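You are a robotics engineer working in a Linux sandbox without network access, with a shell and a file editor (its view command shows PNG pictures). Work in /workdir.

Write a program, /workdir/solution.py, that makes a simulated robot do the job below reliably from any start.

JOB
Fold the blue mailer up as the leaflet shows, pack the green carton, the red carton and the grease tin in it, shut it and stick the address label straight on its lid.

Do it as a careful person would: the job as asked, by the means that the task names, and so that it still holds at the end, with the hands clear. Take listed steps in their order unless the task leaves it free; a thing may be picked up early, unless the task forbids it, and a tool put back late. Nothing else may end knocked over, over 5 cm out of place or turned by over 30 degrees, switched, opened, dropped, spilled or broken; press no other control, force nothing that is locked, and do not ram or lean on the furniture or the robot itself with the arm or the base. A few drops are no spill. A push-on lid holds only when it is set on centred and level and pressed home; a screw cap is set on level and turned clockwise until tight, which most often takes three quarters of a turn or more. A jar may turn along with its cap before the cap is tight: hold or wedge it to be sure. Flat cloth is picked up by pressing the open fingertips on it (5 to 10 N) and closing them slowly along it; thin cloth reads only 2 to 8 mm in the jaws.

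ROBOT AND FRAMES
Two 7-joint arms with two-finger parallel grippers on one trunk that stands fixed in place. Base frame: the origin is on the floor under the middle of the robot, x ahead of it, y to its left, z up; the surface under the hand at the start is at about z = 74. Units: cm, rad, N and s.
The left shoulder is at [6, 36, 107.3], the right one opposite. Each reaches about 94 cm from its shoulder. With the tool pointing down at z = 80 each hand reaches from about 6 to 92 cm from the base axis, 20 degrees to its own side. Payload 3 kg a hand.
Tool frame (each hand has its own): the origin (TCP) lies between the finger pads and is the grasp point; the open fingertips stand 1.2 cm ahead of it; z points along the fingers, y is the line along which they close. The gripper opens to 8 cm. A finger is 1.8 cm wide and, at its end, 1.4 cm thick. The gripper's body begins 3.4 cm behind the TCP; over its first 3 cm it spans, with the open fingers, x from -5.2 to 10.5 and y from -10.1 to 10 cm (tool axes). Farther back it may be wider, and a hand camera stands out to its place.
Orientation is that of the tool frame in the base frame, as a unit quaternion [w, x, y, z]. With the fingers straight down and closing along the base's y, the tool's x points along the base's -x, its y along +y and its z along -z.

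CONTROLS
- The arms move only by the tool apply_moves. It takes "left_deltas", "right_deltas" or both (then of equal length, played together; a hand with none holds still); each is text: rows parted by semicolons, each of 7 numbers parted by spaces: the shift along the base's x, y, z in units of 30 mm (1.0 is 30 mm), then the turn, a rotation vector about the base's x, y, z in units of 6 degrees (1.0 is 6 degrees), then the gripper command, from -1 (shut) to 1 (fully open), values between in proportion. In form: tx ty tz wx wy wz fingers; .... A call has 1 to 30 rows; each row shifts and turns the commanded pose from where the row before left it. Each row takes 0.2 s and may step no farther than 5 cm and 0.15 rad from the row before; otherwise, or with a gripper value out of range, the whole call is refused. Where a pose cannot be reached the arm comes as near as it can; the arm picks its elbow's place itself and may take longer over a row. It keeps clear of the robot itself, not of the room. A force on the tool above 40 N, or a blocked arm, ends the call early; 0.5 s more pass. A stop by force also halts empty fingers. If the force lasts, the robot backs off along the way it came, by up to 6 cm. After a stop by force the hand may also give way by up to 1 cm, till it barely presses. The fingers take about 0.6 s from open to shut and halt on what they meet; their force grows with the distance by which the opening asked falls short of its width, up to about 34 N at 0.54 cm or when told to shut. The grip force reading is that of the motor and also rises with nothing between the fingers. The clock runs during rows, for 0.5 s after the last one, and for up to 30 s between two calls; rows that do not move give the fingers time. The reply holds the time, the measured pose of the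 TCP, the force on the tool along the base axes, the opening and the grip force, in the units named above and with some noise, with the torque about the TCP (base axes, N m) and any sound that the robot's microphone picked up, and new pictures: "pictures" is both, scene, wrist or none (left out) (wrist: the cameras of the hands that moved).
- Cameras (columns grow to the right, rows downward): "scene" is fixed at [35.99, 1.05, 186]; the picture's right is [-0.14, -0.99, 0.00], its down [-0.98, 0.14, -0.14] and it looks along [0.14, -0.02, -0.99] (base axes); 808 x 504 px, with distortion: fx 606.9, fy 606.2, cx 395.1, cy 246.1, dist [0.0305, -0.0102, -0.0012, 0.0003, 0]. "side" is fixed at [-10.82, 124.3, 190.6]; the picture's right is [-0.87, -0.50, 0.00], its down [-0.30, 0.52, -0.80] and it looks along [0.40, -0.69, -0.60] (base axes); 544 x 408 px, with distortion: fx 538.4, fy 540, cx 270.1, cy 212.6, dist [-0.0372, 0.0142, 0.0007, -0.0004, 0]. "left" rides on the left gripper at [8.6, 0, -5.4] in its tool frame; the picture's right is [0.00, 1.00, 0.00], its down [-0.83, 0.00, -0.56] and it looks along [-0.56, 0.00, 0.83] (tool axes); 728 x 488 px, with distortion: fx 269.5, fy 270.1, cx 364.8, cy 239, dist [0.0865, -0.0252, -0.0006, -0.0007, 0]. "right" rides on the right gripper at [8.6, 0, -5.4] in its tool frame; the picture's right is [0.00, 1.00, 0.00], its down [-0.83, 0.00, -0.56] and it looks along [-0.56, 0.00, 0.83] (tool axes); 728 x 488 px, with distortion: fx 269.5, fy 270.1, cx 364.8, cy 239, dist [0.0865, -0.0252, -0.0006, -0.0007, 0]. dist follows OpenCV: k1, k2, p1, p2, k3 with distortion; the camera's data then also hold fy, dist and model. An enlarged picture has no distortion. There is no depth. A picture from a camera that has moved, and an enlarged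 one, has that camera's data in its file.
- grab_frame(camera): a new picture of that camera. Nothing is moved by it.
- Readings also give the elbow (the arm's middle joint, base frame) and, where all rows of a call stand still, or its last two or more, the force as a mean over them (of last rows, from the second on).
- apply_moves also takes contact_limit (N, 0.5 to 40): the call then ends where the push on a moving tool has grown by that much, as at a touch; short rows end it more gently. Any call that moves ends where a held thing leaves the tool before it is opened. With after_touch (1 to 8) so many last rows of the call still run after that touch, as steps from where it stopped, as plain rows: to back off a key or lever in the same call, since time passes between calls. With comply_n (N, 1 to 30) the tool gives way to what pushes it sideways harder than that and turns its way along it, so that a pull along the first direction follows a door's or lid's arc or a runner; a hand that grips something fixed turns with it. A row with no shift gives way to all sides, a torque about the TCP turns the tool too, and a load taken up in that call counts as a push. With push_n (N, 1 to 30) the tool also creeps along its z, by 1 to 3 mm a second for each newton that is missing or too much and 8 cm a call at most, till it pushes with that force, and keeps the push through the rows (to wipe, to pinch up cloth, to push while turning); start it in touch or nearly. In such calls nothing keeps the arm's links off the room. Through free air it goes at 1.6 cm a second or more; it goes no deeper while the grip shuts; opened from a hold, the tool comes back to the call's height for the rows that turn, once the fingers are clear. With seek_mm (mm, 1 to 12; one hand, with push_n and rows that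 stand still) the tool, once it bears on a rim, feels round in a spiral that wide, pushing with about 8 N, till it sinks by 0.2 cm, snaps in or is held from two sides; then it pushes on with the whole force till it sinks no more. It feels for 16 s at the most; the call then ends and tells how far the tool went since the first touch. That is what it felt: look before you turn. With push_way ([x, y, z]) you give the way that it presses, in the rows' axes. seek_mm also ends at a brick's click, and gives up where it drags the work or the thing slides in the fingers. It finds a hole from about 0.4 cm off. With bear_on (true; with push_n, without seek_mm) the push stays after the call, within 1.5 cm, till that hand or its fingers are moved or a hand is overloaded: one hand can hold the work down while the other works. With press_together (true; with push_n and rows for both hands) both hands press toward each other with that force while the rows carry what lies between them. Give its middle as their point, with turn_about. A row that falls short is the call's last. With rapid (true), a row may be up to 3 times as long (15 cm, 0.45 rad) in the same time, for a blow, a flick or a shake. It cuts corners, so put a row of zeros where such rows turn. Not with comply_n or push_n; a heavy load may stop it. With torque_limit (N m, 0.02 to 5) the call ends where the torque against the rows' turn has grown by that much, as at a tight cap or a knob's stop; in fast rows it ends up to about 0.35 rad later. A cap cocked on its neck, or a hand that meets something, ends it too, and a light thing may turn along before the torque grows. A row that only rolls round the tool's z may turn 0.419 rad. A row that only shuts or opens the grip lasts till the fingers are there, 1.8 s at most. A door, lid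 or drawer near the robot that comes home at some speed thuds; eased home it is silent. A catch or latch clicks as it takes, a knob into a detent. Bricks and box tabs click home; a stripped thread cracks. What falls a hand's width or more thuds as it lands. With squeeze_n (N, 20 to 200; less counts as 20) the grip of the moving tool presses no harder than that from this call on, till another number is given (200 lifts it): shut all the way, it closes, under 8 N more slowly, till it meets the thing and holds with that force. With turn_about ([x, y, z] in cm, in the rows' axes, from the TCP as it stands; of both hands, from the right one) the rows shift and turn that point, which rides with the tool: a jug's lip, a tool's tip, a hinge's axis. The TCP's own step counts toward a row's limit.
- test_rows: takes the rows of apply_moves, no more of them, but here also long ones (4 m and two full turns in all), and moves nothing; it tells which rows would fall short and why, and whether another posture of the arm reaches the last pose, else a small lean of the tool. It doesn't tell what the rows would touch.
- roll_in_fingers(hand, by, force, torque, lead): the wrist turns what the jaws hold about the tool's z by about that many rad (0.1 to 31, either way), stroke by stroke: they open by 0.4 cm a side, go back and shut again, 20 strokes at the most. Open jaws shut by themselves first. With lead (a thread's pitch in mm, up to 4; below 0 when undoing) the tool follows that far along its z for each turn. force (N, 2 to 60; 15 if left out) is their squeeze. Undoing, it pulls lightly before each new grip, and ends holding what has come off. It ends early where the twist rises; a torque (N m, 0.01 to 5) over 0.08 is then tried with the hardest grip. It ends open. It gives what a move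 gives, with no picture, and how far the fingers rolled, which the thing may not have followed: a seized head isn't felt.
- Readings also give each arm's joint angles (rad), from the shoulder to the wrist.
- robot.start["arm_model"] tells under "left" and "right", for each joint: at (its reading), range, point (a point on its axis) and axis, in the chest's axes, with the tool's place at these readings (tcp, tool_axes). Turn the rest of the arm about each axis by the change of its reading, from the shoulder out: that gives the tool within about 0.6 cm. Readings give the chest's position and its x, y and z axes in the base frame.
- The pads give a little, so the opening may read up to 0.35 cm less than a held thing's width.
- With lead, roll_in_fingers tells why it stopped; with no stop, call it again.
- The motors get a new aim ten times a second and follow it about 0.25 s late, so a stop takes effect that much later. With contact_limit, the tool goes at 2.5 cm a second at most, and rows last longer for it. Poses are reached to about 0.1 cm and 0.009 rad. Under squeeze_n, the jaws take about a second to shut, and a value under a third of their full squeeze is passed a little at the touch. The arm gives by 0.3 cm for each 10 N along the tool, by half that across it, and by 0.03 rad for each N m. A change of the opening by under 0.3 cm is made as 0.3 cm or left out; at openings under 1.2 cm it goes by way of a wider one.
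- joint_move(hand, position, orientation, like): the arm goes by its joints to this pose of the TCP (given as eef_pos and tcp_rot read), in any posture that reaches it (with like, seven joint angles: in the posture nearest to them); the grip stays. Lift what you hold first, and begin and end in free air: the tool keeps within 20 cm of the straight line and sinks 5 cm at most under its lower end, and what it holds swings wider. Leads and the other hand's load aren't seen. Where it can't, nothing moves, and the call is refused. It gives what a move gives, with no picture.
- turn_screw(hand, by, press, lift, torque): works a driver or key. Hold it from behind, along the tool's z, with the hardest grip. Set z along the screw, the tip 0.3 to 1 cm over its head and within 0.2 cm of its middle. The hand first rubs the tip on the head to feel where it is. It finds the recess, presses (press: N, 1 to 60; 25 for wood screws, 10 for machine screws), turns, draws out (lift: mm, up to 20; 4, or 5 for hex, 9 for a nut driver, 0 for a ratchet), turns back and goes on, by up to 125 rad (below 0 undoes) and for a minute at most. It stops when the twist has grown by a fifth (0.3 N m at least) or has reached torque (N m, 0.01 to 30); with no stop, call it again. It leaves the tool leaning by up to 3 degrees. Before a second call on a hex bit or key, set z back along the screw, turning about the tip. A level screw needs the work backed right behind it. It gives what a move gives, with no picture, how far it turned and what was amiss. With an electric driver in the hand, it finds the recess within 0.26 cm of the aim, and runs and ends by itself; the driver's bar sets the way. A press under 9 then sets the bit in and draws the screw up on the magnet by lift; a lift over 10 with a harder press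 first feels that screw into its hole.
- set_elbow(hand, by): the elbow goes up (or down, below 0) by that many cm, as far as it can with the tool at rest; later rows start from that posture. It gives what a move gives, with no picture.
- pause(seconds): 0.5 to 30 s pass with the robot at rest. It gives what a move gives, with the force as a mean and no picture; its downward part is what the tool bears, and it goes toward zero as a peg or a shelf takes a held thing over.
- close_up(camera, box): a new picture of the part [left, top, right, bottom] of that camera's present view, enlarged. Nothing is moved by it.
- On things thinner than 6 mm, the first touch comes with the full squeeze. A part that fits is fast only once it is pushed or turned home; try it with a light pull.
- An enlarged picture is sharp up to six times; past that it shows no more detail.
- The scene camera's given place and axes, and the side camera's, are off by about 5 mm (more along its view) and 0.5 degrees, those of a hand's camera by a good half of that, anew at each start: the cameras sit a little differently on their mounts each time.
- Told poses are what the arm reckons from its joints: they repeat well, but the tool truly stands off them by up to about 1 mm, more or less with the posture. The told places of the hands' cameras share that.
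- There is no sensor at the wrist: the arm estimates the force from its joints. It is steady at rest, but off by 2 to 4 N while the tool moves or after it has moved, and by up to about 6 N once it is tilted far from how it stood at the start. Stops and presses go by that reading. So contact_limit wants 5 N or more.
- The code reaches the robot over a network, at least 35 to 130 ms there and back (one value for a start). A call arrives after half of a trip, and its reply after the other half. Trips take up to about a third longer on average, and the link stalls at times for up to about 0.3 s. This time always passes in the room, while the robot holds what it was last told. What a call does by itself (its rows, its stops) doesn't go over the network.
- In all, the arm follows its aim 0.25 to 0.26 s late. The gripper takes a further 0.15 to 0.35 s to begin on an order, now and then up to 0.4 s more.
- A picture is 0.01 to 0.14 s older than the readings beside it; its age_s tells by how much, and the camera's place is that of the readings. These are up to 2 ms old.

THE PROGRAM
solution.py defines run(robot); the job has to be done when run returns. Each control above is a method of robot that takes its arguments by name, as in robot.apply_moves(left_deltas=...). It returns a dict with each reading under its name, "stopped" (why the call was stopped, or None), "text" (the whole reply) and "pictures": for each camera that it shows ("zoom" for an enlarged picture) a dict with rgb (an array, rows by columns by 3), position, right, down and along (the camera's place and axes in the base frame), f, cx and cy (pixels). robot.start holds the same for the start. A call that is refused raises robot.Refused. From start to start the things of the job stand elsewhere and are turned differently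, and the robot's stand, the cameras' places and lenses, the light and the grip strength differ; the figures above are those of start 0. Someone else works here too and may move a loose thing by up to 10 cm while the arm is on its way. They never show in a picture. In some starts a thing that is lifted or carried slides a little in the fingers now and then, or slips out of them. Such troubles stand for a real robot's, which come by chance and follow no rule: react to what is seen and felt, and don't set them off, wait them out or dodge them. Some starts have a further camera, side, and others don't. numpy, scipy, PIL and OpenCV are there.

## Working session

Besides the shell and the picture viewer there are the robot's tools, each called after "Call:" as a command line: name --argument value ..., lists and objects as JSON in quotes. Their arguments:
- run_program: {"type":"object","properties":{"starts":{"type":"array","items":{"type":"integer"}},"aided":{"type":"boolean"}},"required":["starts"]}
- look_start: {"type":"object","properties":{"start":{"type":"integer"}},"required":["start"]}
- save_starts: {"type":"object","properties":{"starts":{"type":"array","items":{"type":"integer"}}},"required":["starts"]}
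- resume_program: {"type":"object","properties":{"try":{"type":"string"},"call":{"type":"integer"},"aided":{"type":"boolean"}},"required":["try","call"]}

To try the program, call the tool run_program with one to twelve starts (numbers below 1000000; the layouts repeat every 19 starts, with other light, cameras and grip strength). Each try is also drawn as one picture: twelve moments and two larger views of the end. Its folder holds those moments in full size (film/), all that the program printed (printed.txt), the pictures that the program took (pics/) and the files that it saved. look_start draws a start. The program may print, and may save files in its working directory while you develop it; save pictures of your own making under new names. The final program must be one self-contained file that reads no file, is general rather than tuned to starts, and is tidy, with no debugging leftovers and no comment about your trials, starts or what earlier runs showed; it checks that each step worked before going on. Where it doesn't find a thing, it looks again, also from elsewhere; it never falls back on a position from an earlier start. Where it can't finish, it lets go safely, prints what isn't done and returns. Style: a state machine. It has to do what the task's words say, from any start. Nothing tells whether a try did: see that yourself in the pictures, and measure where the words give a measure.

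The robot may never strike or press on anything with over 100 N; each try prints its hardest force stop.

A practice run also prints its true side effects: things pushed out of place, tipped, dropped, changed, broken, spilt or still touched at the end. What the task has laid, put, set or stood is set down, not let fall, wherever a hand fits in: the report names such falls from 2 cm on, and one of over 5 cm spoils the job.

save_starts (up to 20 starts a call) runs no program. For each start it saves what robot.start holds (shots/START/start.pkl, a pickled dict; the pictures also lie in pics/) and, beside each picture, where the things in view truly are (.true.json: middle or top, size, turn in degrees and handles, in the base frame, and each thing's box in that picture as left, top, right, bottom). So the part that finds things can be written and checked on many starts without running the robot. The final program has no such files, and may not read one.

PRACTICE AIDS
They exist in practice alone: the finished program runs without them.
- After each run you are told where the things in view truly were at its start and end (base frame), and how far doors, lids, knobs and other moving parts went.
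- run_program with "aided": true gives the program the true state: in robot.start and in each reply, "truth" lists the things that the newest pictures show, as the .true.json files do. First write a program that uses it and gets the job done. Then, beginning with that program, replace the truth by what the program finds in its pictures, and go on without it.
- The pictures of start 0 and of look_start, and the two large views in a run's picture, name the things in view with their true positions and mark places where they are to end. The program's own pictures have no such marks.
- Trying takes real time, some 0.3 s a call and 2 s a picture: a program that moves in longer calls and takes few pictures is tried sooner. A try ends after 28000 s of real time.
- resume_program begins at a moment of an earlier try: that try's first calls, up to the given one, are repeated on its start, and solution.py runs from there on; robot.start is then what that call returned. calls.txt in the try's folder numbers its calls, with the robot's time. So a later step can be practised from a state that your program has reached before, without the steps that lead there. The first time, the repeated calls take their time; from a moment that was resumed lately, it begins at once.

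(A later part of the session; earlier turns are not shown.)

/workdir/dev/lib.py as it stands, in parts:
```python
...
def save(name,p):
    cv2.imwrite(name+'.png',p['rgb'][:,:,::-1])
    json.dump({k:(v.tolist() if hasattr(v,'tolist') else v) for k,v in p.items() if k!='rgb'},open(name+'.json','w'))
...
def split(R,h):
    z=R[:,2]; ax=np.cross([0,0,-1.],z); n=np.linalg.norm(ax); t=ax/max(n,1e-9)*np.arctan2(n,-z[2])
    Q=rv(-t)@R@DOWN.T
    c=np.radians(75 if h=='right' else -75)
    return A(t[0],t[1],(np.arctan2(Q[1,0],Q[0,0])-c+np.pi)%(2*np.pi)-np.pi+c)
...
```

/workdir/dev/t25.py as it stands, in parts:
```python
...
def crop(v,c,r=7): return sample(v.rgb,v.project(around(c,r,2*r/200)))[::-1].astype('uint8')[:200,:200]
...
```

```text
truly, at the start (base frame, cm): blue mailer middle [58.1, -2.9, 74.1], turned -80.0 degrees; green carton middle [55.6, 26.8, 75.6], turned 177.0 degrees; blue mailer inside top [58.5, -2.9, 74.3], turned -80.0 degrees; red carton middle [56.0, 34.6, 75.6], turned 177.0 degrees; grease tin middle [56.4, 42.1, 75.6], turned 177.0 degrees; address label middle [64.0, -36.2, 81.5], turned -88.0 degrees; order board middle [56.0, 34.8, 74.4], turned 177.0 degrees; blue mailer left inner wall middle [54.5, 17.5, 74.1], turned to 0.0 degrees (shut 90.0, open 0.0); blue mailer right outer wall middle [60.4, -16.0, 74.1], turned to -0.0 degrees (shut 90.0, open 0.0); blue mailer right front ear middle [51.4, -16.3, 74.1], turned to -0.0 degrees (shut 90.0, open 0.0); blue mailer right wall top middle [61.1, -19.8, 74.1], turned to 0.0 degrees (shut 90.0, open 0.0); blue mailer right inner wall middle [61.7, -23.4, 74.1], turned to 0.0 degrees (shut 90.0, open 0.0); blue mailer left wall top middle [55.2, 13.9, 74.1], turned to 0.0 degrees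 (shut 90.0, open 0.0); blue mailer right back ear middle [69.0, -13.2, 74.1], turned to 0.0 degrees (shut 90.0, open 0.0); blue mailer front wall middle [49.2, -4.5, 74.1], turned to 0.0 degrees (shut 90.0, open 0.0); blue mailer left outer wall middle [55.8, 10.1, 74.1], turned to -0.0 degrees (shut 90.0, open 0.0)
truly, at the end (base frame, cm): blue mailer middle [56.6, -0.5, 74.1], turned -91.0 degrees; green carton middle [57.2, -3.5, 75.1], turned 179.0 degrees; blue mailer inside top [57.0, -0.5, 74.3], turned -91.0 degrees; red carton middle [57.4, 2.4, 75.1], turned 179.0 degrees; grease tin middle [56.5, -0.5, 76.7], turned -4.0 degrees; address label middle [56.8, -2.5, 81.0], turned -90.0 degrees; label feeder middle [68.3, -36.1, 77.7], turned -88.0 degrees; order board middle [56.0, 34.8, 74.4], turned 177.0 degrees; orange towel middle [74.7, 51.0, 75.9], its own corners [[71.8, 46.2, 74.3], [66.1, 54.6, 74.3], [69.7, 55.9, 78.0], [87.1, 42.6, 74.3]], 36% lying open; blue mailer right wall top middle [56.5, -10.1, 81.1], turned to 82.1 degrees (shut 90.0, open 0.0); blue mailer left wall top middle [56.6, 9.0, 81.1], turned to 81.5 degrees (shut 90.0, open 0.0); blue mailer right outer wall middle [56.5, -10.4, 77.6], turned to 89.6 degrees (shut 90.0, open 0.0); blue mailer right back ear middle [59.5, -10.1, 77.4], turned to 89.5 degrees (shut 90.0, open 0.0); blue mailer right lid wing middle [56.6, -9.2, 78.3], turned to 92.0 degrees (shut 90.0, open 0.0); blue mailer right inner wall middle [56.5, -9.7, 77.7], turned to 97.2 degrees (shut 90.0, open 0.0); blue mailer right front ear middle [53.3, -10.0, 77.5], turned to 89.5 degrees (shut 90.0, open 0.0)
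truly, parts that move: blue mailer left inner wall turns from 90 (shut) to 0 (open) degrees: 0 at the start, 0 to 107.6 on the way, 97.9 at the end; blue mailer right outer wall turns from 90 (shut) to 0 (open) degrees: -0 at the start, -0 to 90.4 on the way, 89.6 at the end; blue mailer right front ear turns from 90 (shut) to 0 (open) degrees: -0 at the start, -22.6 to 134.1 on the way, 89.5 at the end; blue mailer right wall top turns from 90 (shut) to 0 (open) degrees: 0 at the start, -0.1 to 96 on the way, 82.1 at the end; blue mailer right inner wall turns from 90 (shut) to 0 (open) degrees: 0 at the start, -0.1 to 101.7 on the way, 97.2 at the end; blue mailer left wall top turns from 90 (shut) to 0 (open) degrees: 0 at the start, -0.6 to 97.6 on the way, 81.5 at the end; blue mailer right back ear turns from 90 (shut) to 0 (open) degrees: 0 at the start, -1.2 to 143.4 on the way, 89.5 at the end; blue mailer front wall turns from 90 (shut) to 0 (open) degrees: 0 at the start, 0 to 144.7 on the way, 89.4 at the end

start 130: the program ran to its end; ended at 737 s after 393 calls; force stops 0; side effects: none; picture: runs/159_start130/film.png
truly, at the start (base frame, cm): blue mailer middle [47.3, 5.6, 74.1], turned -108.0 degrees; green carton middle [65.5, 34.0, 75.6], turned -110.0 degrees; blue mailer inside top [47.7, 5.4, 74.3], turned -108.0 degrees; red carton middle [58.2, 36.7, 75.6], turned -110.0 degrees; grease tin middle [51.1, 39.4, 75.6], turned -110.0 degrees; address label middle [53.1, -34.6, 81.5], turned -90.0 degrees; blue mailer right back ear middle [52.1, -8.6, 74.1], turned to 0.0 degrees (shut 90.0, open 0.0); blue mailer right lid wing middle [61.0, -10.7, 74.1], turned to 0.0 degrees (shut 90.0, open 0.0); blue mailer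 right outer wall middle [43.2, -7.1, 74.1], turned to -0.0 degrees (shut 90.0, open 0.0); blue mailer right wall top middle [42.0, -10.7, 74.1], turned to 0.0 degrees (shut 90.0, open 0.0); blue mailer right inner wall middle [40.9, -14.2, 74.1], turned to 0.0 degrees (shut 90.0, open 0.0); blue mailer back wall middle [56.0, 2.7, 74.1], turned to -0.0 degrees (shut 90.0, open 0.0); blue mailer lid middle [64.5, 0.0, 74.1], turned to -0.0 degrees (shut 90.0, open 0.0); blue mailer right front ear middle [35.1, -3.1, 74.1], turned to -0.0 degrees (shut 90.0, open 0.0); label feeder middle [57.4, -34.6, 77.7], turned -90.0 degrees; order board middle [58.0, 36.8, 74.4], turned -110.0 degrees
truly, at the end (base frame, cm): blue mailer middle [57.3, 0.1, 74.1], turned -87.0 degrees; green carton middle [57.8, -2.8, 75.1], turned -178.0 degrees; blue mailer inside top [57.7, 0.2, 74.3], turned -87.0 degrees; red carton middle [57.9, 3.1, 75.1], turned -177.0 degrees; grease tin middle [56.8, 0.1, 76.7], turned 72.0 degrees; address label middle [57.6, -1.8, 81.0], turned -85.0 degrees; label feeder middle [57.3, -34.6, 77.7], turned -90.0 degrees; order board middle [58.0, 36.8, 74.4], turned -110.0 degrees; orange towel middle [69.7, 56.0, 75.9], its own corners [[66.8, 51.2, 74.3], [61.1, 59.6, 74.3], [64.7, 60.9, 78.0], [82.1, 47.6, 74.3]], 36% lying open; blue mailer left wall top middle [56.8, 9.6, 81.1], turned to 89.6 degrees (shut 90.0, open 0.0); blue mailer right wall top middle [57.8, -9.4, 81.1], turned to 87.2 degrees (shut 90.0, open 0.0); teal swim shirt middle [73.7, -57.9, 77.2], its own corners (two of the hem, then the upper outer ends) [[81.6, -57.4, 74.1], [74.4, -58.3, 74.1], [68.8, -48.1, 74.1], [79.2, -65.6, 74.1]], the middle of its top edge [65.3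, -55.7, 74.5], 21% lying open; blue mailer left outer wall middle [56.8, 10.0, 77.6], turned to 89.6 degrees (shut 90.0, open 0.0); blue mailer right outer wall middle [57.8, -9.7, 77.6], turned to 89.6 degrees (shut 90.0, open 0.0); blue mailer left back ear middle [59.9, 9.8, 77.4], turned to 89.5 degrees (shut 90.0, open 0.0); blue mailer left inner wall middle [56.8, 9.3, 77.7], turned to 89.8 degrees (shut 90.0, open 0.0)
truly, parts that move: blue mailer right back ear turns from 90 (shut) to 0 (open) degrees: 0 at the start, -1.2 to 143.4 on the way, 89.5 at the end; blue mailer right lid wing turns from 90 (shut) to 0 (open) degrees: 0 at the start, 0 to 158.8 on the way, 91.7 at the end; blue mailer right outer wall turns from 90 (shut) to 0 (open) degrees: -0 at the start, -0 to 90.4 on the way, 89.6 at the end; blue mailer right wall top turns from 90 (shut) to 0 (open) degrees: 0 at the start, 0 to 98.1 on the way, 87.2 at the end; blue mailer right inner wall turns from 90 (shut) to 0 (open) degrees: 0 at the start, -0.1 to 109.4 on the way, 92.2 at the end; blue mailer back wall turns from 90 (shut) to 0 (open) degrees: -0 at the start, -0 to 91.1 on the way, 90.9 at the end; blue mailer lid turns from 90 (shut) to 0 (open) degrees: -0 at the start, -1.7 to 91.5 on the way, 91.5 at the end; blue mailer right front ear turns from 90 (shut) to 0 (open) degrees: -0 at the start, -23.8 to 134.9 on the way, 89.5 at the end

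start 131: the program ran to its end; ended at 774 s after 428 calls; force stops 0; side effects: none; picture: runs/159_start131/film.png
truly, at the start (base frame, cm): blue mailer middle [46.3, 6.4, 74.1], turned -72.0 degrees; green carton middle [61.0, 40.8, 75.6], turned -96.0 degrees; blue mailer inside top [46.6, 6.5, 74.3], turned -72.0 degrees; red carton middle [53.3, 41.6, 75.6], turned -96.0 degrees; grease tin middle [45.7, 42.4, 75.6], turned -96.0 degrees; address label middle [50.1, -26.1, 81.5], turned -121.0 degrees; blue mailer right back ear middle [58.4, -2.4, 74.1], turned to 0.0 degrees (shut 90.0, open 0.0); blue mailer right lid wing middle [66.8, 1.1, 74.1], turned to 0.0 degrees (shut 90.0, open 0.0); blue mailer right outer wall middle [50.3, -6.3, 74.1], turned to -0.0 degrees (shut 90.0, open 0.0); blue mailer right wall top middle [51.4, -9.9, 74.1], turned to 0.0 degrees (shut 90.0, open 0.0); order board middle [53.1, 41.6, 74.4], turned -96.0 degrees; blue mailer right inner wall middle [52.5, -13.5, 74.1], turned to 0.0 degrees (shut 90.0, open 0.0); blue mailer back wall middle [54.9, 9.1, 74.1], turned to -0.0 degrees (shut 90.0, open 0.0); blue mailer lid middle [63.5, 11.8, 74.1], turned to -0.0 degrees (shut 90.0, open 0.0); blue mailer tuck flap middle [71.6, 14.4, 74.1], turned to -0.0 degrees (shut 90.0, open 0.0); blue mailer right front ear middle [41.3, -7.8, 74.1], turned to -0.0 degrees (shut 90.0, open 0.0)
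truly, at the end (base frame, cm): blue mailer middle [57.2, -0.4, 74.1], turned -89.0 degrees; green carton middle [57.9, -3.2, 75.1], turned 1.0 degrees; blue mailer inside top [57.6, -0.4, 74.3], turned -89.0 degrees; red carton middle [57.8, 2.7, 75.1], turned 1.0 degrees; grease tin middle [56.9, -0.3, 76.7], turned 85.0 degrees; address label middle [57.4, -2.3, 81.0], turned -89.0 degrees; label feeder middle [53.8, -28.3, 77.7], turned -121.0 degrees; order board middle [53.1, 41.6, 74.4], turned -96.0 degrees; teal swim shirt middle [73.7, -52.9, 77.2], its own corners (two of the hem, then the upper outer ends) [[81.6, -52.5, 74.1], [74.4, -53.3, 74.1], [68.8, -43.1, 74.1], [79.2, -60.6, 74.1]], the middle of its top edge [65.3, -50.7, 74.5], 21% lying open; blue mailer right wall top middle [57.4, -9.9, 81.0], turned to 90.5 degrees (shut 90.0, open 0.0); blue mailer left wall top middle [57.0, 9.2, 81.0], turned to 92.5 degrees (shut 90.0, open 0.0); blue mailer right outer wall middle [57.4, -10.2, 77.6], turned to 89.6 degrees (shut 90.0, open 0.0); orange towel middle [69.8, 61.0, 75.9], its own corners [[66.8, 56.2, 74.3], [61.2, 64.6, 74.3], [64.7, 65.9, 78.0], [82.1, 52.5, 74.3]], 36% lying open; blue mailer right lid wing middle [57.5, -9.0, 78.3], turned to 92.2 degrees (shut 90.0, open 0.0); blue mailer right front ear middle [54.2, -9.9, 77.5], turned to 89.5 degrees (shut 90.0, open 0.0); blue mailer right inner wall middle [57.3, -9.5, 77.6], turned to 88.9 degrees (shut 90.0, open 0.0)
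truly, parts that move: blue mailer right back ear turns from 90 (shut) to 0 (open) degrees: 0 at the start, -1.2 to 147.9 on the way, 89.5 at the end; blue mailer right lid wing turns from 90 (shut) to 0 (open) degrees: 0 at the start, 0 to 158.7 on the way, 92.2 at the end; blue mailer right outer wall turns from 90 (shut) to 0 (open) degrees: -0 at the start, -0 to 90.4 on the way, 89.6 at the end; blue mailer right wall top turns from 90 (shut) to 0 (open) degrees: 0 at the start, 0 to 97.8 on the way, 90.5 at the end; blue mailer right inner wall turns from 90 (shut) to 0 (open) degrees: 0 at the start, 0 to 109.9 on the way, 88.9 at the end; blue mailer back wall turns from 90 (shut) to 0 (open) degrees: -0 at the start, -0 to 91.1 on the way, 90.9 at the end; blue mailer lid turns from 90 (shut) to 0 (open) degrees: -0 at the start, -2.5 to 91.5 on the way, 91.5 at the end; blue mailer tuck flap turns from 90 (shut) to 0 (open) degrees: -0 at the start, -0 to 118.3 on the way, 88.1 at the end
place: the green carton has slipped out of the left hand
place: the red carton has slipped out of the left hand

start 132: the program ran to its end; ended at 745 s after 384 calls; force stops 0; side effects: none; picture: runs/159_start132/film.png
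truly, at the start (base frame, cm): blue mailer middle [51.8, -6.1, 74.1], turned -64.0 degrees; green carton middle [65.1, 27.5, 75.6], turned -91.0 degrees; blue mailer inside top [52.2, -6.0, 74.3], turned -64.0 degrees; red carton middle [57.3, 27.6, 75.6], turned -91.0 degrees; grease tin middle [49.7, 27.7, 75.6], turned -91.0 degrees; address label middle [58.6, -43.2, 81.5], turned -100.0 degrees; blue mailer right inner wall middle [60.8, -24.9, 74.1], turned to 0.0 degrees (shut 90.0, open 0.0); blue mailer right wall top middle [59.2, -21.6, 74.1], turned to 0.0 degrees (shut 90.0, open 0.0); order board middle [57.1, 27.6, 74.4], turned -91.0 degrees; blue mailer right outer wall middle [57.5, -18.1, 74.1], turned to -0.0 degrees (shut 90.0, open 0.0); blue mailer right back ear middle [65.1, -13.1, 74.1], turned to 0.0 degrees (shut 90.0, open 0.0); blue mailer right front ear middle [48.9, -20.8, 74.1], turned to -0.0 degrees (shut 90.0, open 0.0); blue mailer right lid wing middle [72.9, -8.5, 74.1], turned to 0.0 degrees (shut 90.0, open 0.0); label feeder middle [62.8, -44.0, 77.7], turned -100.0 degrees; orange towel middle [74.7, 46.0, 75.9], its own corners [[71.8, 41.2, 74.3], [66.1, 49.6, 74.3], [69.7, 50.9, 78.0], [87.1, 37.6, 74.3]], 36% lying open; blue mailer back wall middle [60.0, -2.2, 74.1], turned to -0.0 degrees (shut 90.0, open 0.0)
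truly, at the end (base frame, cm): blue mailer middle [56.5, -1.2, 74.1], turned -88.0 degrees; green carton middle [57.3, -4.1, 75.1], turned 2.0 degrees; blue mailer inside top [56.9, -1.2, 74.3], turned -88.0 degrees; red carton middle [57.2, 1.8, 75.1], turned 2.0 degrees; grease tin middle [56.3, -1.2, 76.7], turned 92.0 degrees; address label middle [56.6, -3.3, 81.0], turned -87.0 degrees; label feeder middle [62.8, -44.0, 77.7], turned -100.0 degrees; order board middle [57.1, 27.6, 74.4], turned -91.0 degrees; orange towel middle [74.7, 46.0, 75.9], its own corners [[71.8, 41.2, 74.3], [66.1, 49.6, 74.3], [69.7, 50.9, 78.0], [87.1, 37.6, 74.3]], 36% lying open; blue mailer right wall top middle [56.9, -10.8, 81.1], turned to 81.6 degrees (shut 90.0, open 0.0); blue mailer left wall top middle [56.1, 8.3, 81.1], turned to 81.1 degrees (shut 90.0, open 0.0); blue mailer right outer wall middle [56.9, -11.1, 77.6], turned to 89.7 degrees (shut 90.0, open 0.0); blue mailer right lid wing middle [57.0, -9.9, 78.3], turned to 91.4 degrees (shut 90.0, open 0.0); blue mailer right inner wall middle [56.9, -10.4, 77.8], turned to 97.7 degrees (shut 90.0, open 0.0); blue mailer right front ear middle [53.7, -10.9, 77.5], turned to 89.5 degrees (shut 90.0, open 0.0); blue mailer right back ear middle [60.0, -10.6, 77.4], turned to 89.5 degrees (shut 90.0, open 0.0)
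truly, parts that move: blue mailer right inner wall turns from 90 (shut) to 0 (open) degrees: 0 at the start, 0 to 110.2 on the way, 97.7 at the end; blue mailer right wall top turns from 90 (shut) to 0 (open) degrees: 0 at the start, 0 to 95.3 on the way, 81.6 at the end; blue mailer right outer wall turns from 90 (shut) to 0 (open) degrees: -0 at the start, -0 to 90.4 on the way, 89.7 at the end; blue mailer right back ear turns from 90 (shut) to 0 (open) degrees: 0 at the start, -1.2 to 145.3 on the way, 89.5 at the end; blue mailer right front ear turns from 90 (shut) to 0 (open) degrees: -0 at the start, -25.9 to 135.3 on the way, 89.5 at the end; blue mailer right lid wing turns from 90 (shut) to 0 (open) degrees: 0 at the start, 0 to 158.9 on the way, 91.4 at the end; blue mailer back wall turns from 90 (shut) to 0 (open) degrees: -0 at the start, -0 to 91.1 on the way, 90.9 at the end; blue mailer left lid wing turns from 90 (shut) to 0 (open) degrees: 0 at the start, 0 to 161.4 on the way, 94.7 at the end
```

```bash
cd /workdir; for s in $(seq 121 132); do echo "$s: $(cat runs/159_start$s/printed.txt | cut -c1-150 | tr '\n' '|')"; done; python3 - <<'E'
from PIL import Image, ImageDraw
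import glob
W=Image.new('RGB',(4*450,3*450))
for i,s in enumerate(range(121,133)):
    f=sorted(glob.glob(f'runs/159_start{s}/pics/*_zoom.png'),key=lambda p:int(p.split('/')[-1].split('_')[0]))[-1]
    im=Image.open(f).convert('RGB'); w,h=im.size; m=min(w,h)
    im=im.crop(((w-m)//2,(h-m)//2,(w+m)//2,(h+m)//2)).resize((450,450))
    ImageDraw.Draw(im).text((4,4),f'{s} {f.split("/")[-1]}',fill='yellow')
    W.paste(im,(i%4*450,i//4*450))
W.save('v/ends159.png')
E
```

```text
121: 
122: 
123: place: the grease tin has slipped out of the left hand|
124: 
125: side_wall: stopped in row 27 (left hand): the arm was blocked (arm near the other arm); the commanded pose is now the measured one|take_up: the grease tin has slipped out of the left hand|
126: 
127: back_wall: the mailer has slipped out of the left hand|place: the grease tin has slipped out of the left hand|
128: back_wall: the mailer has slipped out of the left hand|
129: 
130: 
131: place: the green carton has slipped out of the left hand|place: the red carton has slipped out of the left hand|
132: 
```

View /workdir/v/ends159.png

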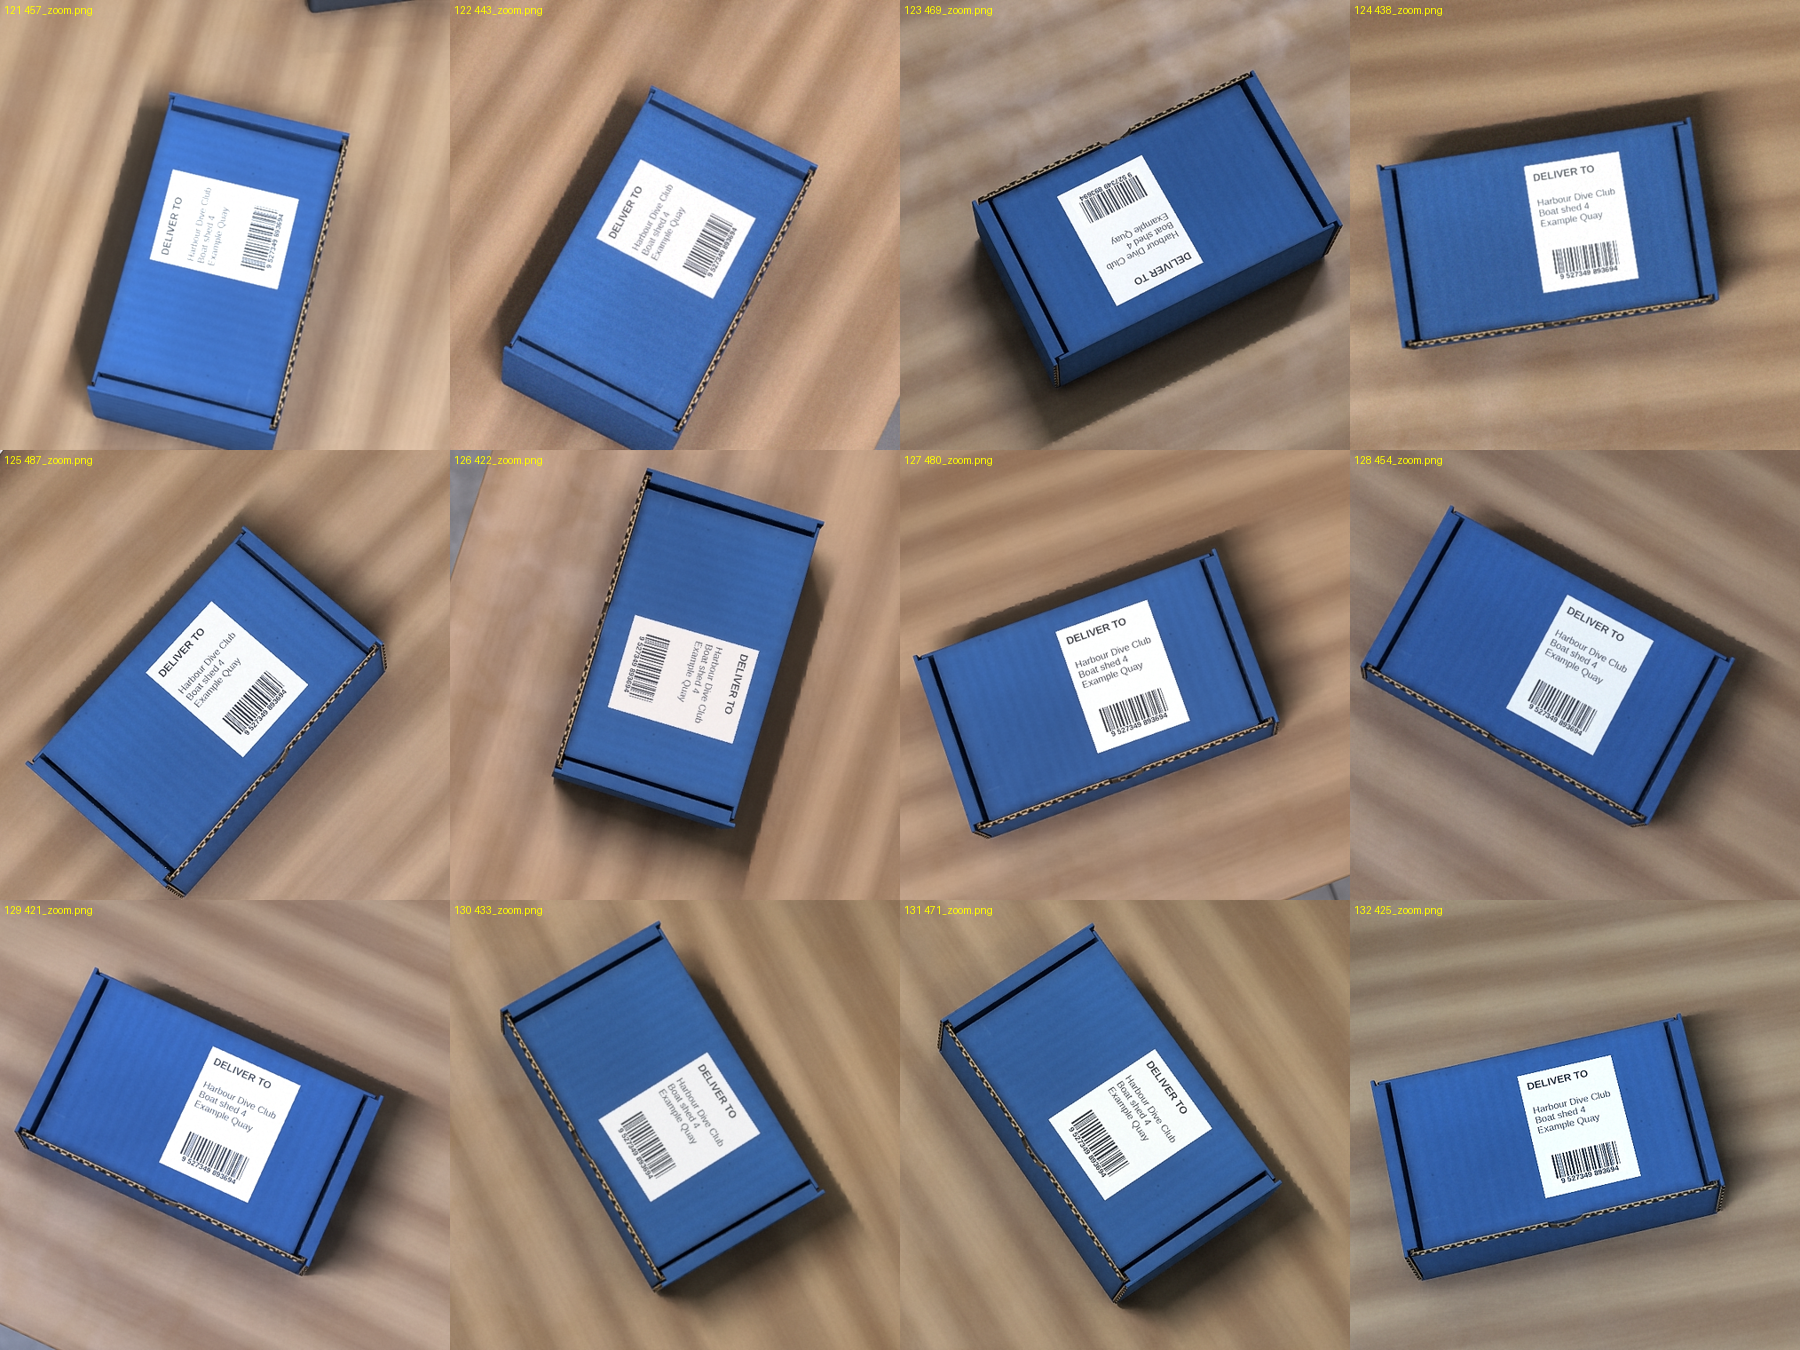

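View /workdir/runs/159_start125/film.png

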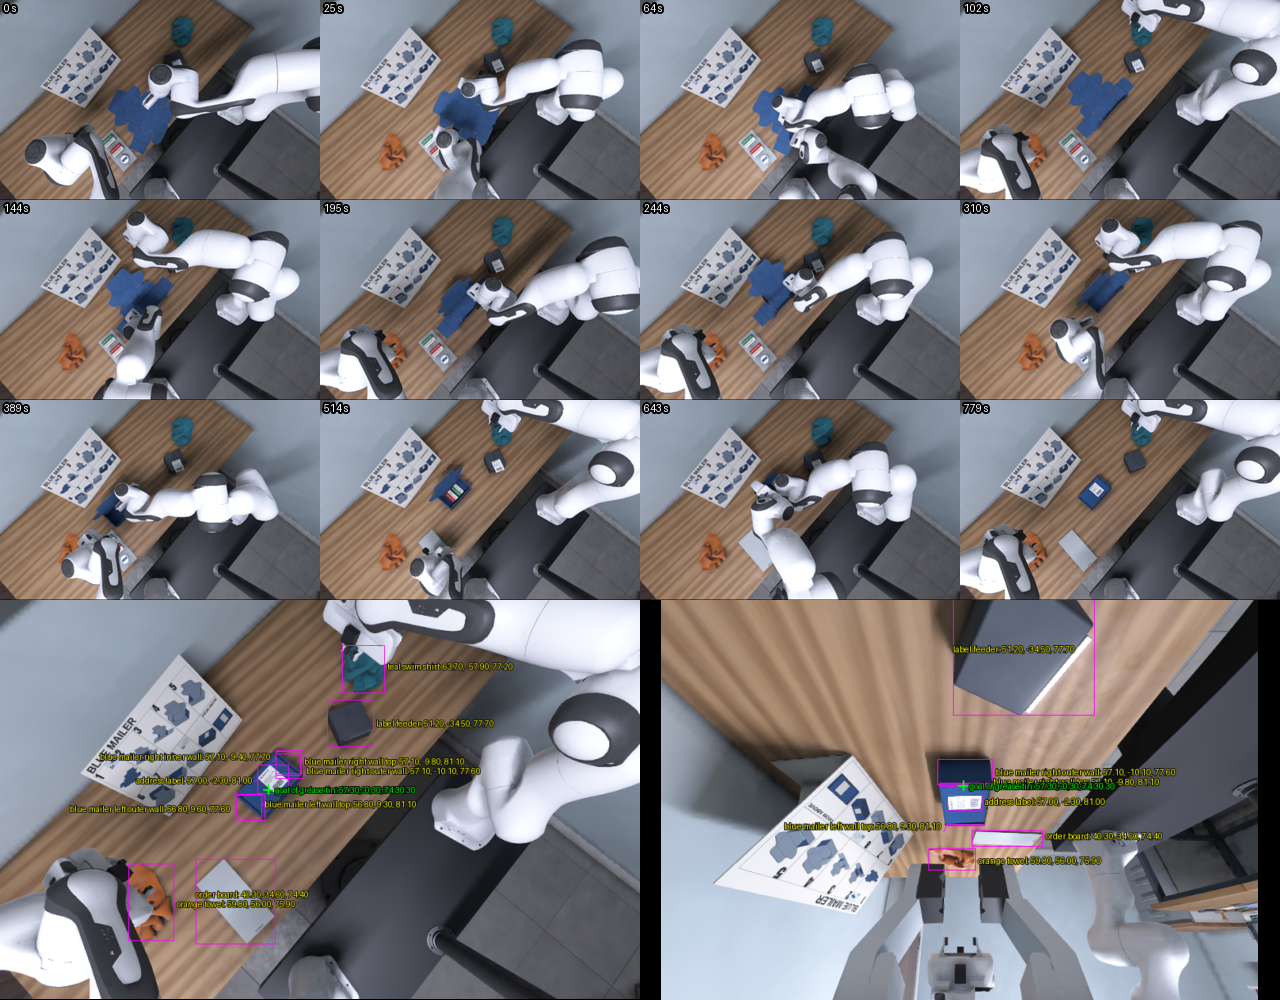

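```bash
cd /workdir; grep -n "LABEL_U" solution.py | head -3; ls v | grep -i leaf; ls dev/*.md *.md 2>/dev/null; sed -n 85,135p runs/159_start125/calls.txt | tr '\n' ';'
```

```text
327:LABEL_U = 2.0           # where the leaflet shows the label on the lid
1336:        lay.append(label_pinch(LABEL_U - held.aside, v, z, pitch, held.lean, 0, 4))
1337:    loose = label_pinch(LABEL_U - held.aside, v, z, pitch, held.lean, 1.5)
85 205.2 s apply_moves;86 205.9 s apply_moves;87 206.0 s close_up;88 206.0 s grab_frame;89 206.1 s grab_frame;90 210.3 s apply_moves;91 216.8 s apply_moves;92 218.7 s apply_moves;93 220.4 s apply_moves;94 221.6 s apply_moves;95 223.9 s apply_moves;96 227.5 s apply_moves;97 230.9 s joint_move;98 231.7 s apply_moves;99 231.7 s close_up;100 231.8 s grab_frame;101 231.8 s grab_frame;102 237.6 s apply_moves;103 237.6 s close_up;104 237.7 s grab_frame;105 237.7 s grab_frame;106 242.2 s apply_moves;107 243.6 s apply_moves;108 244.3 s apply_moves;109 246.9 s apply_moves;110 247.6 s apply_moves;111 247.7 s close_up;112 247.7 s grab_frame;113 248.0 s grab_frame;114 254.8 s apply_moves;115 256.4 s apply_moves;116 261.9 s pause;117 264.7 s apply_moves;118 264.7 s close_up;119 264.8 s grab_frame;120 264.8 s grab_frame;121 267.9 s apply_moves;122 270.4 s apply_moves;123 273.4 s apply_moves;124 278.7 s apply_moves;125 280.0 s apply_moves;126 282.5 s apply_moves;127 288.3 s apply_moves;128 290.2 s apply_moves;129 293.8 s apply_moves;130 297.1 s apply_moves;131 298.8 s apply_moves;132 300.0 s apply_moves;133 302.9 s apply_moves;134 305.5 s apply_moves;135 308.6 s apply_moves;
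```

Call:
run_program --starts '[133,134,135,136,137,138,139,140,141,142,143,144]'

```text
start 133: the program ran to its end; ended at 772 s after 425 calls; force stops 0; side effects: none; picture: runs/160_start133/film.png
truly, at the start (base frame, cm): blue mailer middle [46.0, 2.8, 74.1], turned -73.0 degrees; green carton middle [63.1, 35.1, 75.6], turned -100.0 degrees; blue mailer inside top [46.3, 2.9, 74.3], turned -73.0 degrees; red carton middle [55.4, 36.4, 75.6], turned -100.0 degrees; grease tin middle [47.9, 37.7, 75.6], turned -100.0 degrees; address label middle [48.1, -36.6, 81.5], turned -85.0 degrees; blue mailer right outer wall middle [49.9, -9.9, 74.1], turned to -0.0 degrees (shut 90.0, open 0.0); blue mailer right wall top middle [51.1, -13.6, 74.1], turned to 0.0 degrees (shut 90.0, open 0.0); blue mailer right front ear middle [41.0, -11.4, 74.1], turned to -0.0 degrees (shut 90.0, open 0.0); blue mailer right back ear middle [58.1, -6.0, 74.1], turned to 0.0 degrees (shut 90.0, open 0.0); blue mailer front wall middle [37.3, 0.1, 74.1], turned to 0.0 degrees (shut 90.0, open 0.0); blue mailer back wall middle [54.7, 5.5, 74.1], turned to -0.0 degrees (shut 90.0, open 0.0); blue mailer right inner wall middle [52.2, -17.1, 74.1], turned to 0.0 degrees (shut 90.0, open 0.0); order board middle [55.2, 36.5, 74.4], turned -100.0 degrees; blue mailer right lid wing middle [66.5, -2.6, 74.1], turned to 0.0 degrees (shut 90.0, open 0.0); blue mailer lid middle [63.2, 8.1, 74.1], turned to -0.0 degrees (shut 90.0, open 0.0)
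truly, at the end (base frame, cm): blue mailer middle [56.9, 0.4, 74.1], turned -89.0 degrees; green carton middle [57.3, -2.8, 75.1], turned 1.0 degrees; blue mailer inside top [57.3, 0.4, 74.3], turned -89.0 degrees; red carton middle [57.3, 3.3, 75.1], turned 1.0 degrees; grease tin middle [56.4, 0.3, 76.7], turned 82.0 degrees; address label middle [56.9, -1.6, 81.0], turned -88.0 degrees; label feeder middle [52.4, -36.2, 77.7], turned -85.0 degrees; order board middle [55.2, 36.5, 74.4], turned -100.0 degrees; orange towel middle [64.7, 56.0, 75.9], its own corners [[61.8, 51.2, 74.3], [56.1, 59.6, 74.3], [59.7, 60.9, 78.0], [77.1, 47.6, 74.3]], 36% lying open; teal swim shirt middle [68.7, -57.9, 77.2], its own corners (two of the hem, then the upper outer ends) [[76.6, -57.4, 74.1], [69.4, -58.3, 74.1], [63.8, -48.1, 74.1], [74.2, -65.6, 74.1]], the middle of its top edge [60.3, -55.7, 74.5], 21% lying open; blue mailer left wall top middle [56.6, 9.9, 81.1], turned to 83.1 degrees (shut 90.0, open 0.0); blue mailer right wall top middle [57.1, -9.1, 81.1], turned to 82.0 degrees (shut 90.0, open 0.0); blue mailer left outer wall middle [56.6, 10.2, 77.6], turned to 89.6 degrees (shut 90.0, open 0.0); blue mailer left back ear middle [59.7, 10.0, 77.4], turned to 89.5 degrees (shut 90.0, open 0.0); blue mailer left inner wall middle [56.6, 9.5, 77.7], turned to 96.2 degrees (shut 90.0, open 0.0); blue mailer left lid wing middle [56.8, 8.9, 78.3], turned to 94.5 degrees (shut 90.0, open 0.0)
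truly, parts that move: blue mailer right outer wall turns from 90 (shut) to 0 (open) degrees: -0 at the start, -0 to 90.4 on the way, 89.7 at the end; blue mailer right wall top turns from 90 (shut) to 0 (open) degrees: 0 at the start, 0 to 97.6 on the way, 82 at the end; blue mailer right front ear turns from 90 (shut) to 0 (open) degrees: -0 at the start, -21.2 to 133.3 on the way, 89.5 at the end; blue mailer right back ear turns from 90 (shut) to 0 (open) degrees: 0 at the start, -1.2 to 143.9 on the way, 89.5 at the end; blue mailer front wall turns from 90 (shut) to 0 (open) degrees: 0 at the start, 0 to 144.2 on the way, 89.4 at the end; blue mailer back wall turns from 90 (shut) to 0 (open) degrees: -0 at the start, -0 to 91.1 on the way, 91 at the end; blue mailer right inner wall turns from 90 (shut) to 0 (open) degrees: 0 at the start, 0 to 108.7 on the way, 97.4 at the end; blue mailer right lid wing turns from 90 (shut) to 0 (open) degrees: 0 at the start, 0 to 157.8 on the way, 90.9 at the end
take_up: the red carton is not in the left hand

start 134: the program ran to its end; ended at 763 s after 404 calls; force stops 0; side effects: none; picture: runs/160_start134/film.png
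truly, at the start (base frame, cm): blue mailer middle [43.3, -1.0, 74.1], turned -92.0 degrees; green carton middle [49.1, 29.9, 75.6], turned -87.0 degrees; blue mailer inside top [43.7, -1.0, 74.3], turned -92.0 degrees; red carton middle [41.3, 29.6, 75.6], turned -87.0 degrees; grease tin middle [33.7, 29.2, 75.6], turned -87.0 degrees; address label middle [39.4, -39.8, 81.5], turned -73.0 degrees; blue mailer right back ear middle [51.8, -13.4, 74.1], turned to 0.0 degrees (shut 90.0, open 0.0); blue mailer right lid wing middle [60.9, -13.0, 74.1], turned to 0.0 degrees (shut 90.0, open 0.0); blue mailer right outer wall middle [42.8, -14.3, 74.1], turned to -0.0 degrees (shut 90.0, open 0.0); orange towel middle [59.7, 51.0, 75.9], its own corners [[56.8, 46.2, 74.3], [51.1, 54.6, 74.3], [54.7, 55.9, 78.0], [72.1, 42.6, 74.3]], 36% lying open; blue mailer right wall top middle [42.6, -18.1, 74.1], turned to 0.0 degrees (shut 90.0, open 0.0); blue mailer right inner wall middle [42.4, -21.8, 74.1], turned to 0.0 degrees (shut 90.0, open 0.0); order board middle [41.1, 29.6, 74.4], turned -87.0 degrees; blue mailer back wall middle [52.4, -1.4, 74.1], turned to -0.0 degrees (shut 90.0, open 0.0); blue mailer left inner wall middle [44.2, 19.8, 74.1], turned to 0.0 degrees (shut 90.0, open 0.0); blue mailer lid middle [61.3, -1.8, 74.1], turned to -0.0 degrees (shut 90.0, open 0.0)
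truly, at the end (base frame, cm): blue mailer middle [56.6, 0.4, 74.1], turned -91.0 degrees; green carton middle [57.4, -2.6, 75.1], turned -1.0 degrees; blue mailer inside top [57.0, 0.4, 74.3], turned -91.0 degrees; red carton middle [57.6, 3.4, 75.1], turned -2.0 degrees; grease tin middle [56.7, 0.3, 76.7], turned 91.0 degrees; address label middle [56.8, -1.7, 81.0], turned -91.0 degrees; label feeder middle [43.5, -38.6, 77.7], turned -73.0 degrees; orange towel middle [59.7, 51.0, 75.9], its own corners [[56.8, 46.2, 74.3], [51.1, 54.6, 74.3], [54.7, 55.9, 78.0], [72.1, 42.6, 74.3]], 36% lying open; order board middle [41.1, 29.6, 74.4], turned -87.0 degrees; blue mailer left wall top middle [56.8, 9.9, 81.1], turned to 88.8 degrees (shut 90.0, open 0.0); blue mailer right wall top middle [56.4, -9.1, 81.1], turned to 84.4 degrees (shut 90.0, open 0.0); teal swim shirt middle [63.7, -62.9, 77.2], its own corners (two of the hem, then the upper outer ends) [[71.6, -62.4, 74.1], [64.4, -63.3, 74.1], [58.8, -53.1, 74.1], [69.2, -70.6, 74.1]], the middle of its top edge [55.3, -60.7, 74.5], 21% lying open; blue mailer left outer wall middle [56.8, 10.2, 77.6], turned to 89.6 degrees (shut 90.0, open 0.0); blue mailer left lid wing middle [56.9, 8.9, 78.3], turned to 93.4 degrees (shut 90.0, open 0.0); blue mailer right outer wall middle [56.4, -9.5, 77.6], turned to 89.6 degrees (shut 90.0, open 0.0); blue mailer left back ear middle [59.9, 9.8, 77.4], turned to 89.5 degrees (shut 90.0, open 0.0)
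truly, parts that move: blue mailer right back ear turns from 90 (shut) to 0 (open) degrees: 0 at the start, -1.2 to 145.5 on the way, 89.5 at the end; blue mailer right lid wing turns from 90 (shut) to 0 (open) degrees: 0 at the start, 0 to 159 on the way, 91.3 at the end; blue mailer right outer wall turns from 90 (shut) to 0 (open) degrees: -0 at the start, -0 to 90.4 on the way, 89.6 at the end; blue mailer right wall top turns from 90 (shut) to 0 (open) degrees: 0 at the start, -0.1 to 97.8 on the way, 84.4 at the end; blue mailer right inner wall turns from 90 (shut) to 0 (open) degrees: 0 at the start, -0.1 to 110 on the way, 94.9 at the end; blue mailer back wall turns from 90 (shut) to 0 (open) degrees: -0 at the start, -0 to 91.1 on the way, 90.9 at the end; blue mailer left inner wall turns from 90 (shut) to 0 (open) degrees: 0 at the start, 0 to 108.6 on the way, 90.6 at the end; blue mailer lid turns from 90 (shut) to 0 (open) degrees: -0 at the start, -2.2 to 91.5 on the way, 91.5 at the end

start 135: the program ran to its end; ended at 800 s after 420 calls; force stops 0; side effects: none; picture: runs/160_start135/film.png
truly, at the start (base frame, cm): blue mailer middle [50.7, -6.4, 74.1], turned -97.0 degrees; green carton middle [51.4, 27.6, 75.6], turned 86.0 degrees; blue mailer inside top [51.1, -6.5, 74.3], turned -97.0 degrees; red carton middle [59.2, 26.9, 75.6], turned 86.0 degrees; grease tin middle [66.8, 26.3, 75.6], turned 86.0 degrees; address label middle [62.2, -43.7, 81.5], turned -81.0 degrees; blue mailer left inner wall middle [53.1, 14.2, 74.1], turned to 0.0 degrees (shut 90.0, open 0.0); order board middle [59.4, 26.9, 74.4], turned 86.0 degrees; blue mailer left wall top middle [52.7, 10.5, 74.1], turned to 0.0 degrees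 (shut 90.0, open 0.0); blue mailer left outer wall middle [52.3, 6.8, 74.1], turned to -0.0 degrees (shut 90.0, open 0.0); blue mailer right outer wall middle [49.2, -19.6, 74.1], turned to -0.0 degrees (shut 90.0, open 0.0); blue mailer right wall top middle [48.8, -23.4, 74.1], turned to 0.0 degrees (shut 90.0, open 0.0); blue mailer right back ear middle [58.3, -19.4, 74.1], turned to 0.0 degrees (shut 90.0, open 0.0); blue mailer left back ear middle [61.0, 4.5, 74.1], turned to 0.0 degrees (shut 90.0, open 0.0); blue mailer left front ear middle [43.2, 6.5, 74.1], turned to -0.0 degrees (shut 90.0, open 0.0); blue mailer right inner wall middle [48.3, -27.1, 74.1], turned to 0.0 degrees (shut 90.0, open 0.0)
truly, at the end (base frame, cm): blue mailer middle [56.8, -1.4, 74.1], turned -90.0 degrees; green carton middle [57.5, -4.2, 75.1], turned -180.0 degrees; blue mailer inside top [57.2, -1.4, 74.3], turned -90.0 degrees; red carton middle [57.6, 1.7, 75.1], turned -180.0 degrees; grease tin middle [56.5, -1.2, 76.7], turned -94.0 degrees; address label middle [57.1, -3.4, 81.0], turned -89.0 degrees; label feeder middle [66.4, -43.0, 77.7], turned -81.0 degrees; order board middle [59.4, 26.9, 74.4], turned 86.0 degrees; orange towel middle [74.8, 46.0, 75.9], its own corners [[71.8, 41.2, 74.3], [66.2, 49.6, 74.3], [69.7, 50.9, 78.0], [87.1, 37.5, 74.3]], 36% lying open; blue mailer right wall top middle [56.7, -10.9, 81.1], turned to 82.3 degrees (shut 90.0, open 0.0); blue mailer left wall top middle [56.8, 8.1, 81.1], turned to 81.1 degrees (shut 90.0, open 0.0); blue mailer right outer wall middle [56.7, -11.2, 77.6], turned to 89.6 degrees (shut 90.0, open 0.0); blue mailer right lid wing middle [56.9, -10.0, 78.3], turned to 91.5 degrees (shut 90.0,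 open 0.0); blue mailer right inner wall middle [56.7, -10.5, 77.7], turned to 97.0 degrees (shut 90.0, open 0.0); blue mailer right back ear middle [59.8, -10.9, 77.4], turned to 89.5 degrees (shut 90.0, open 0.0); blue mailer right front ear middle [53.5, -10.9, 77.5], turned to 89.5 degrees (shut 90.0, open 0.0)
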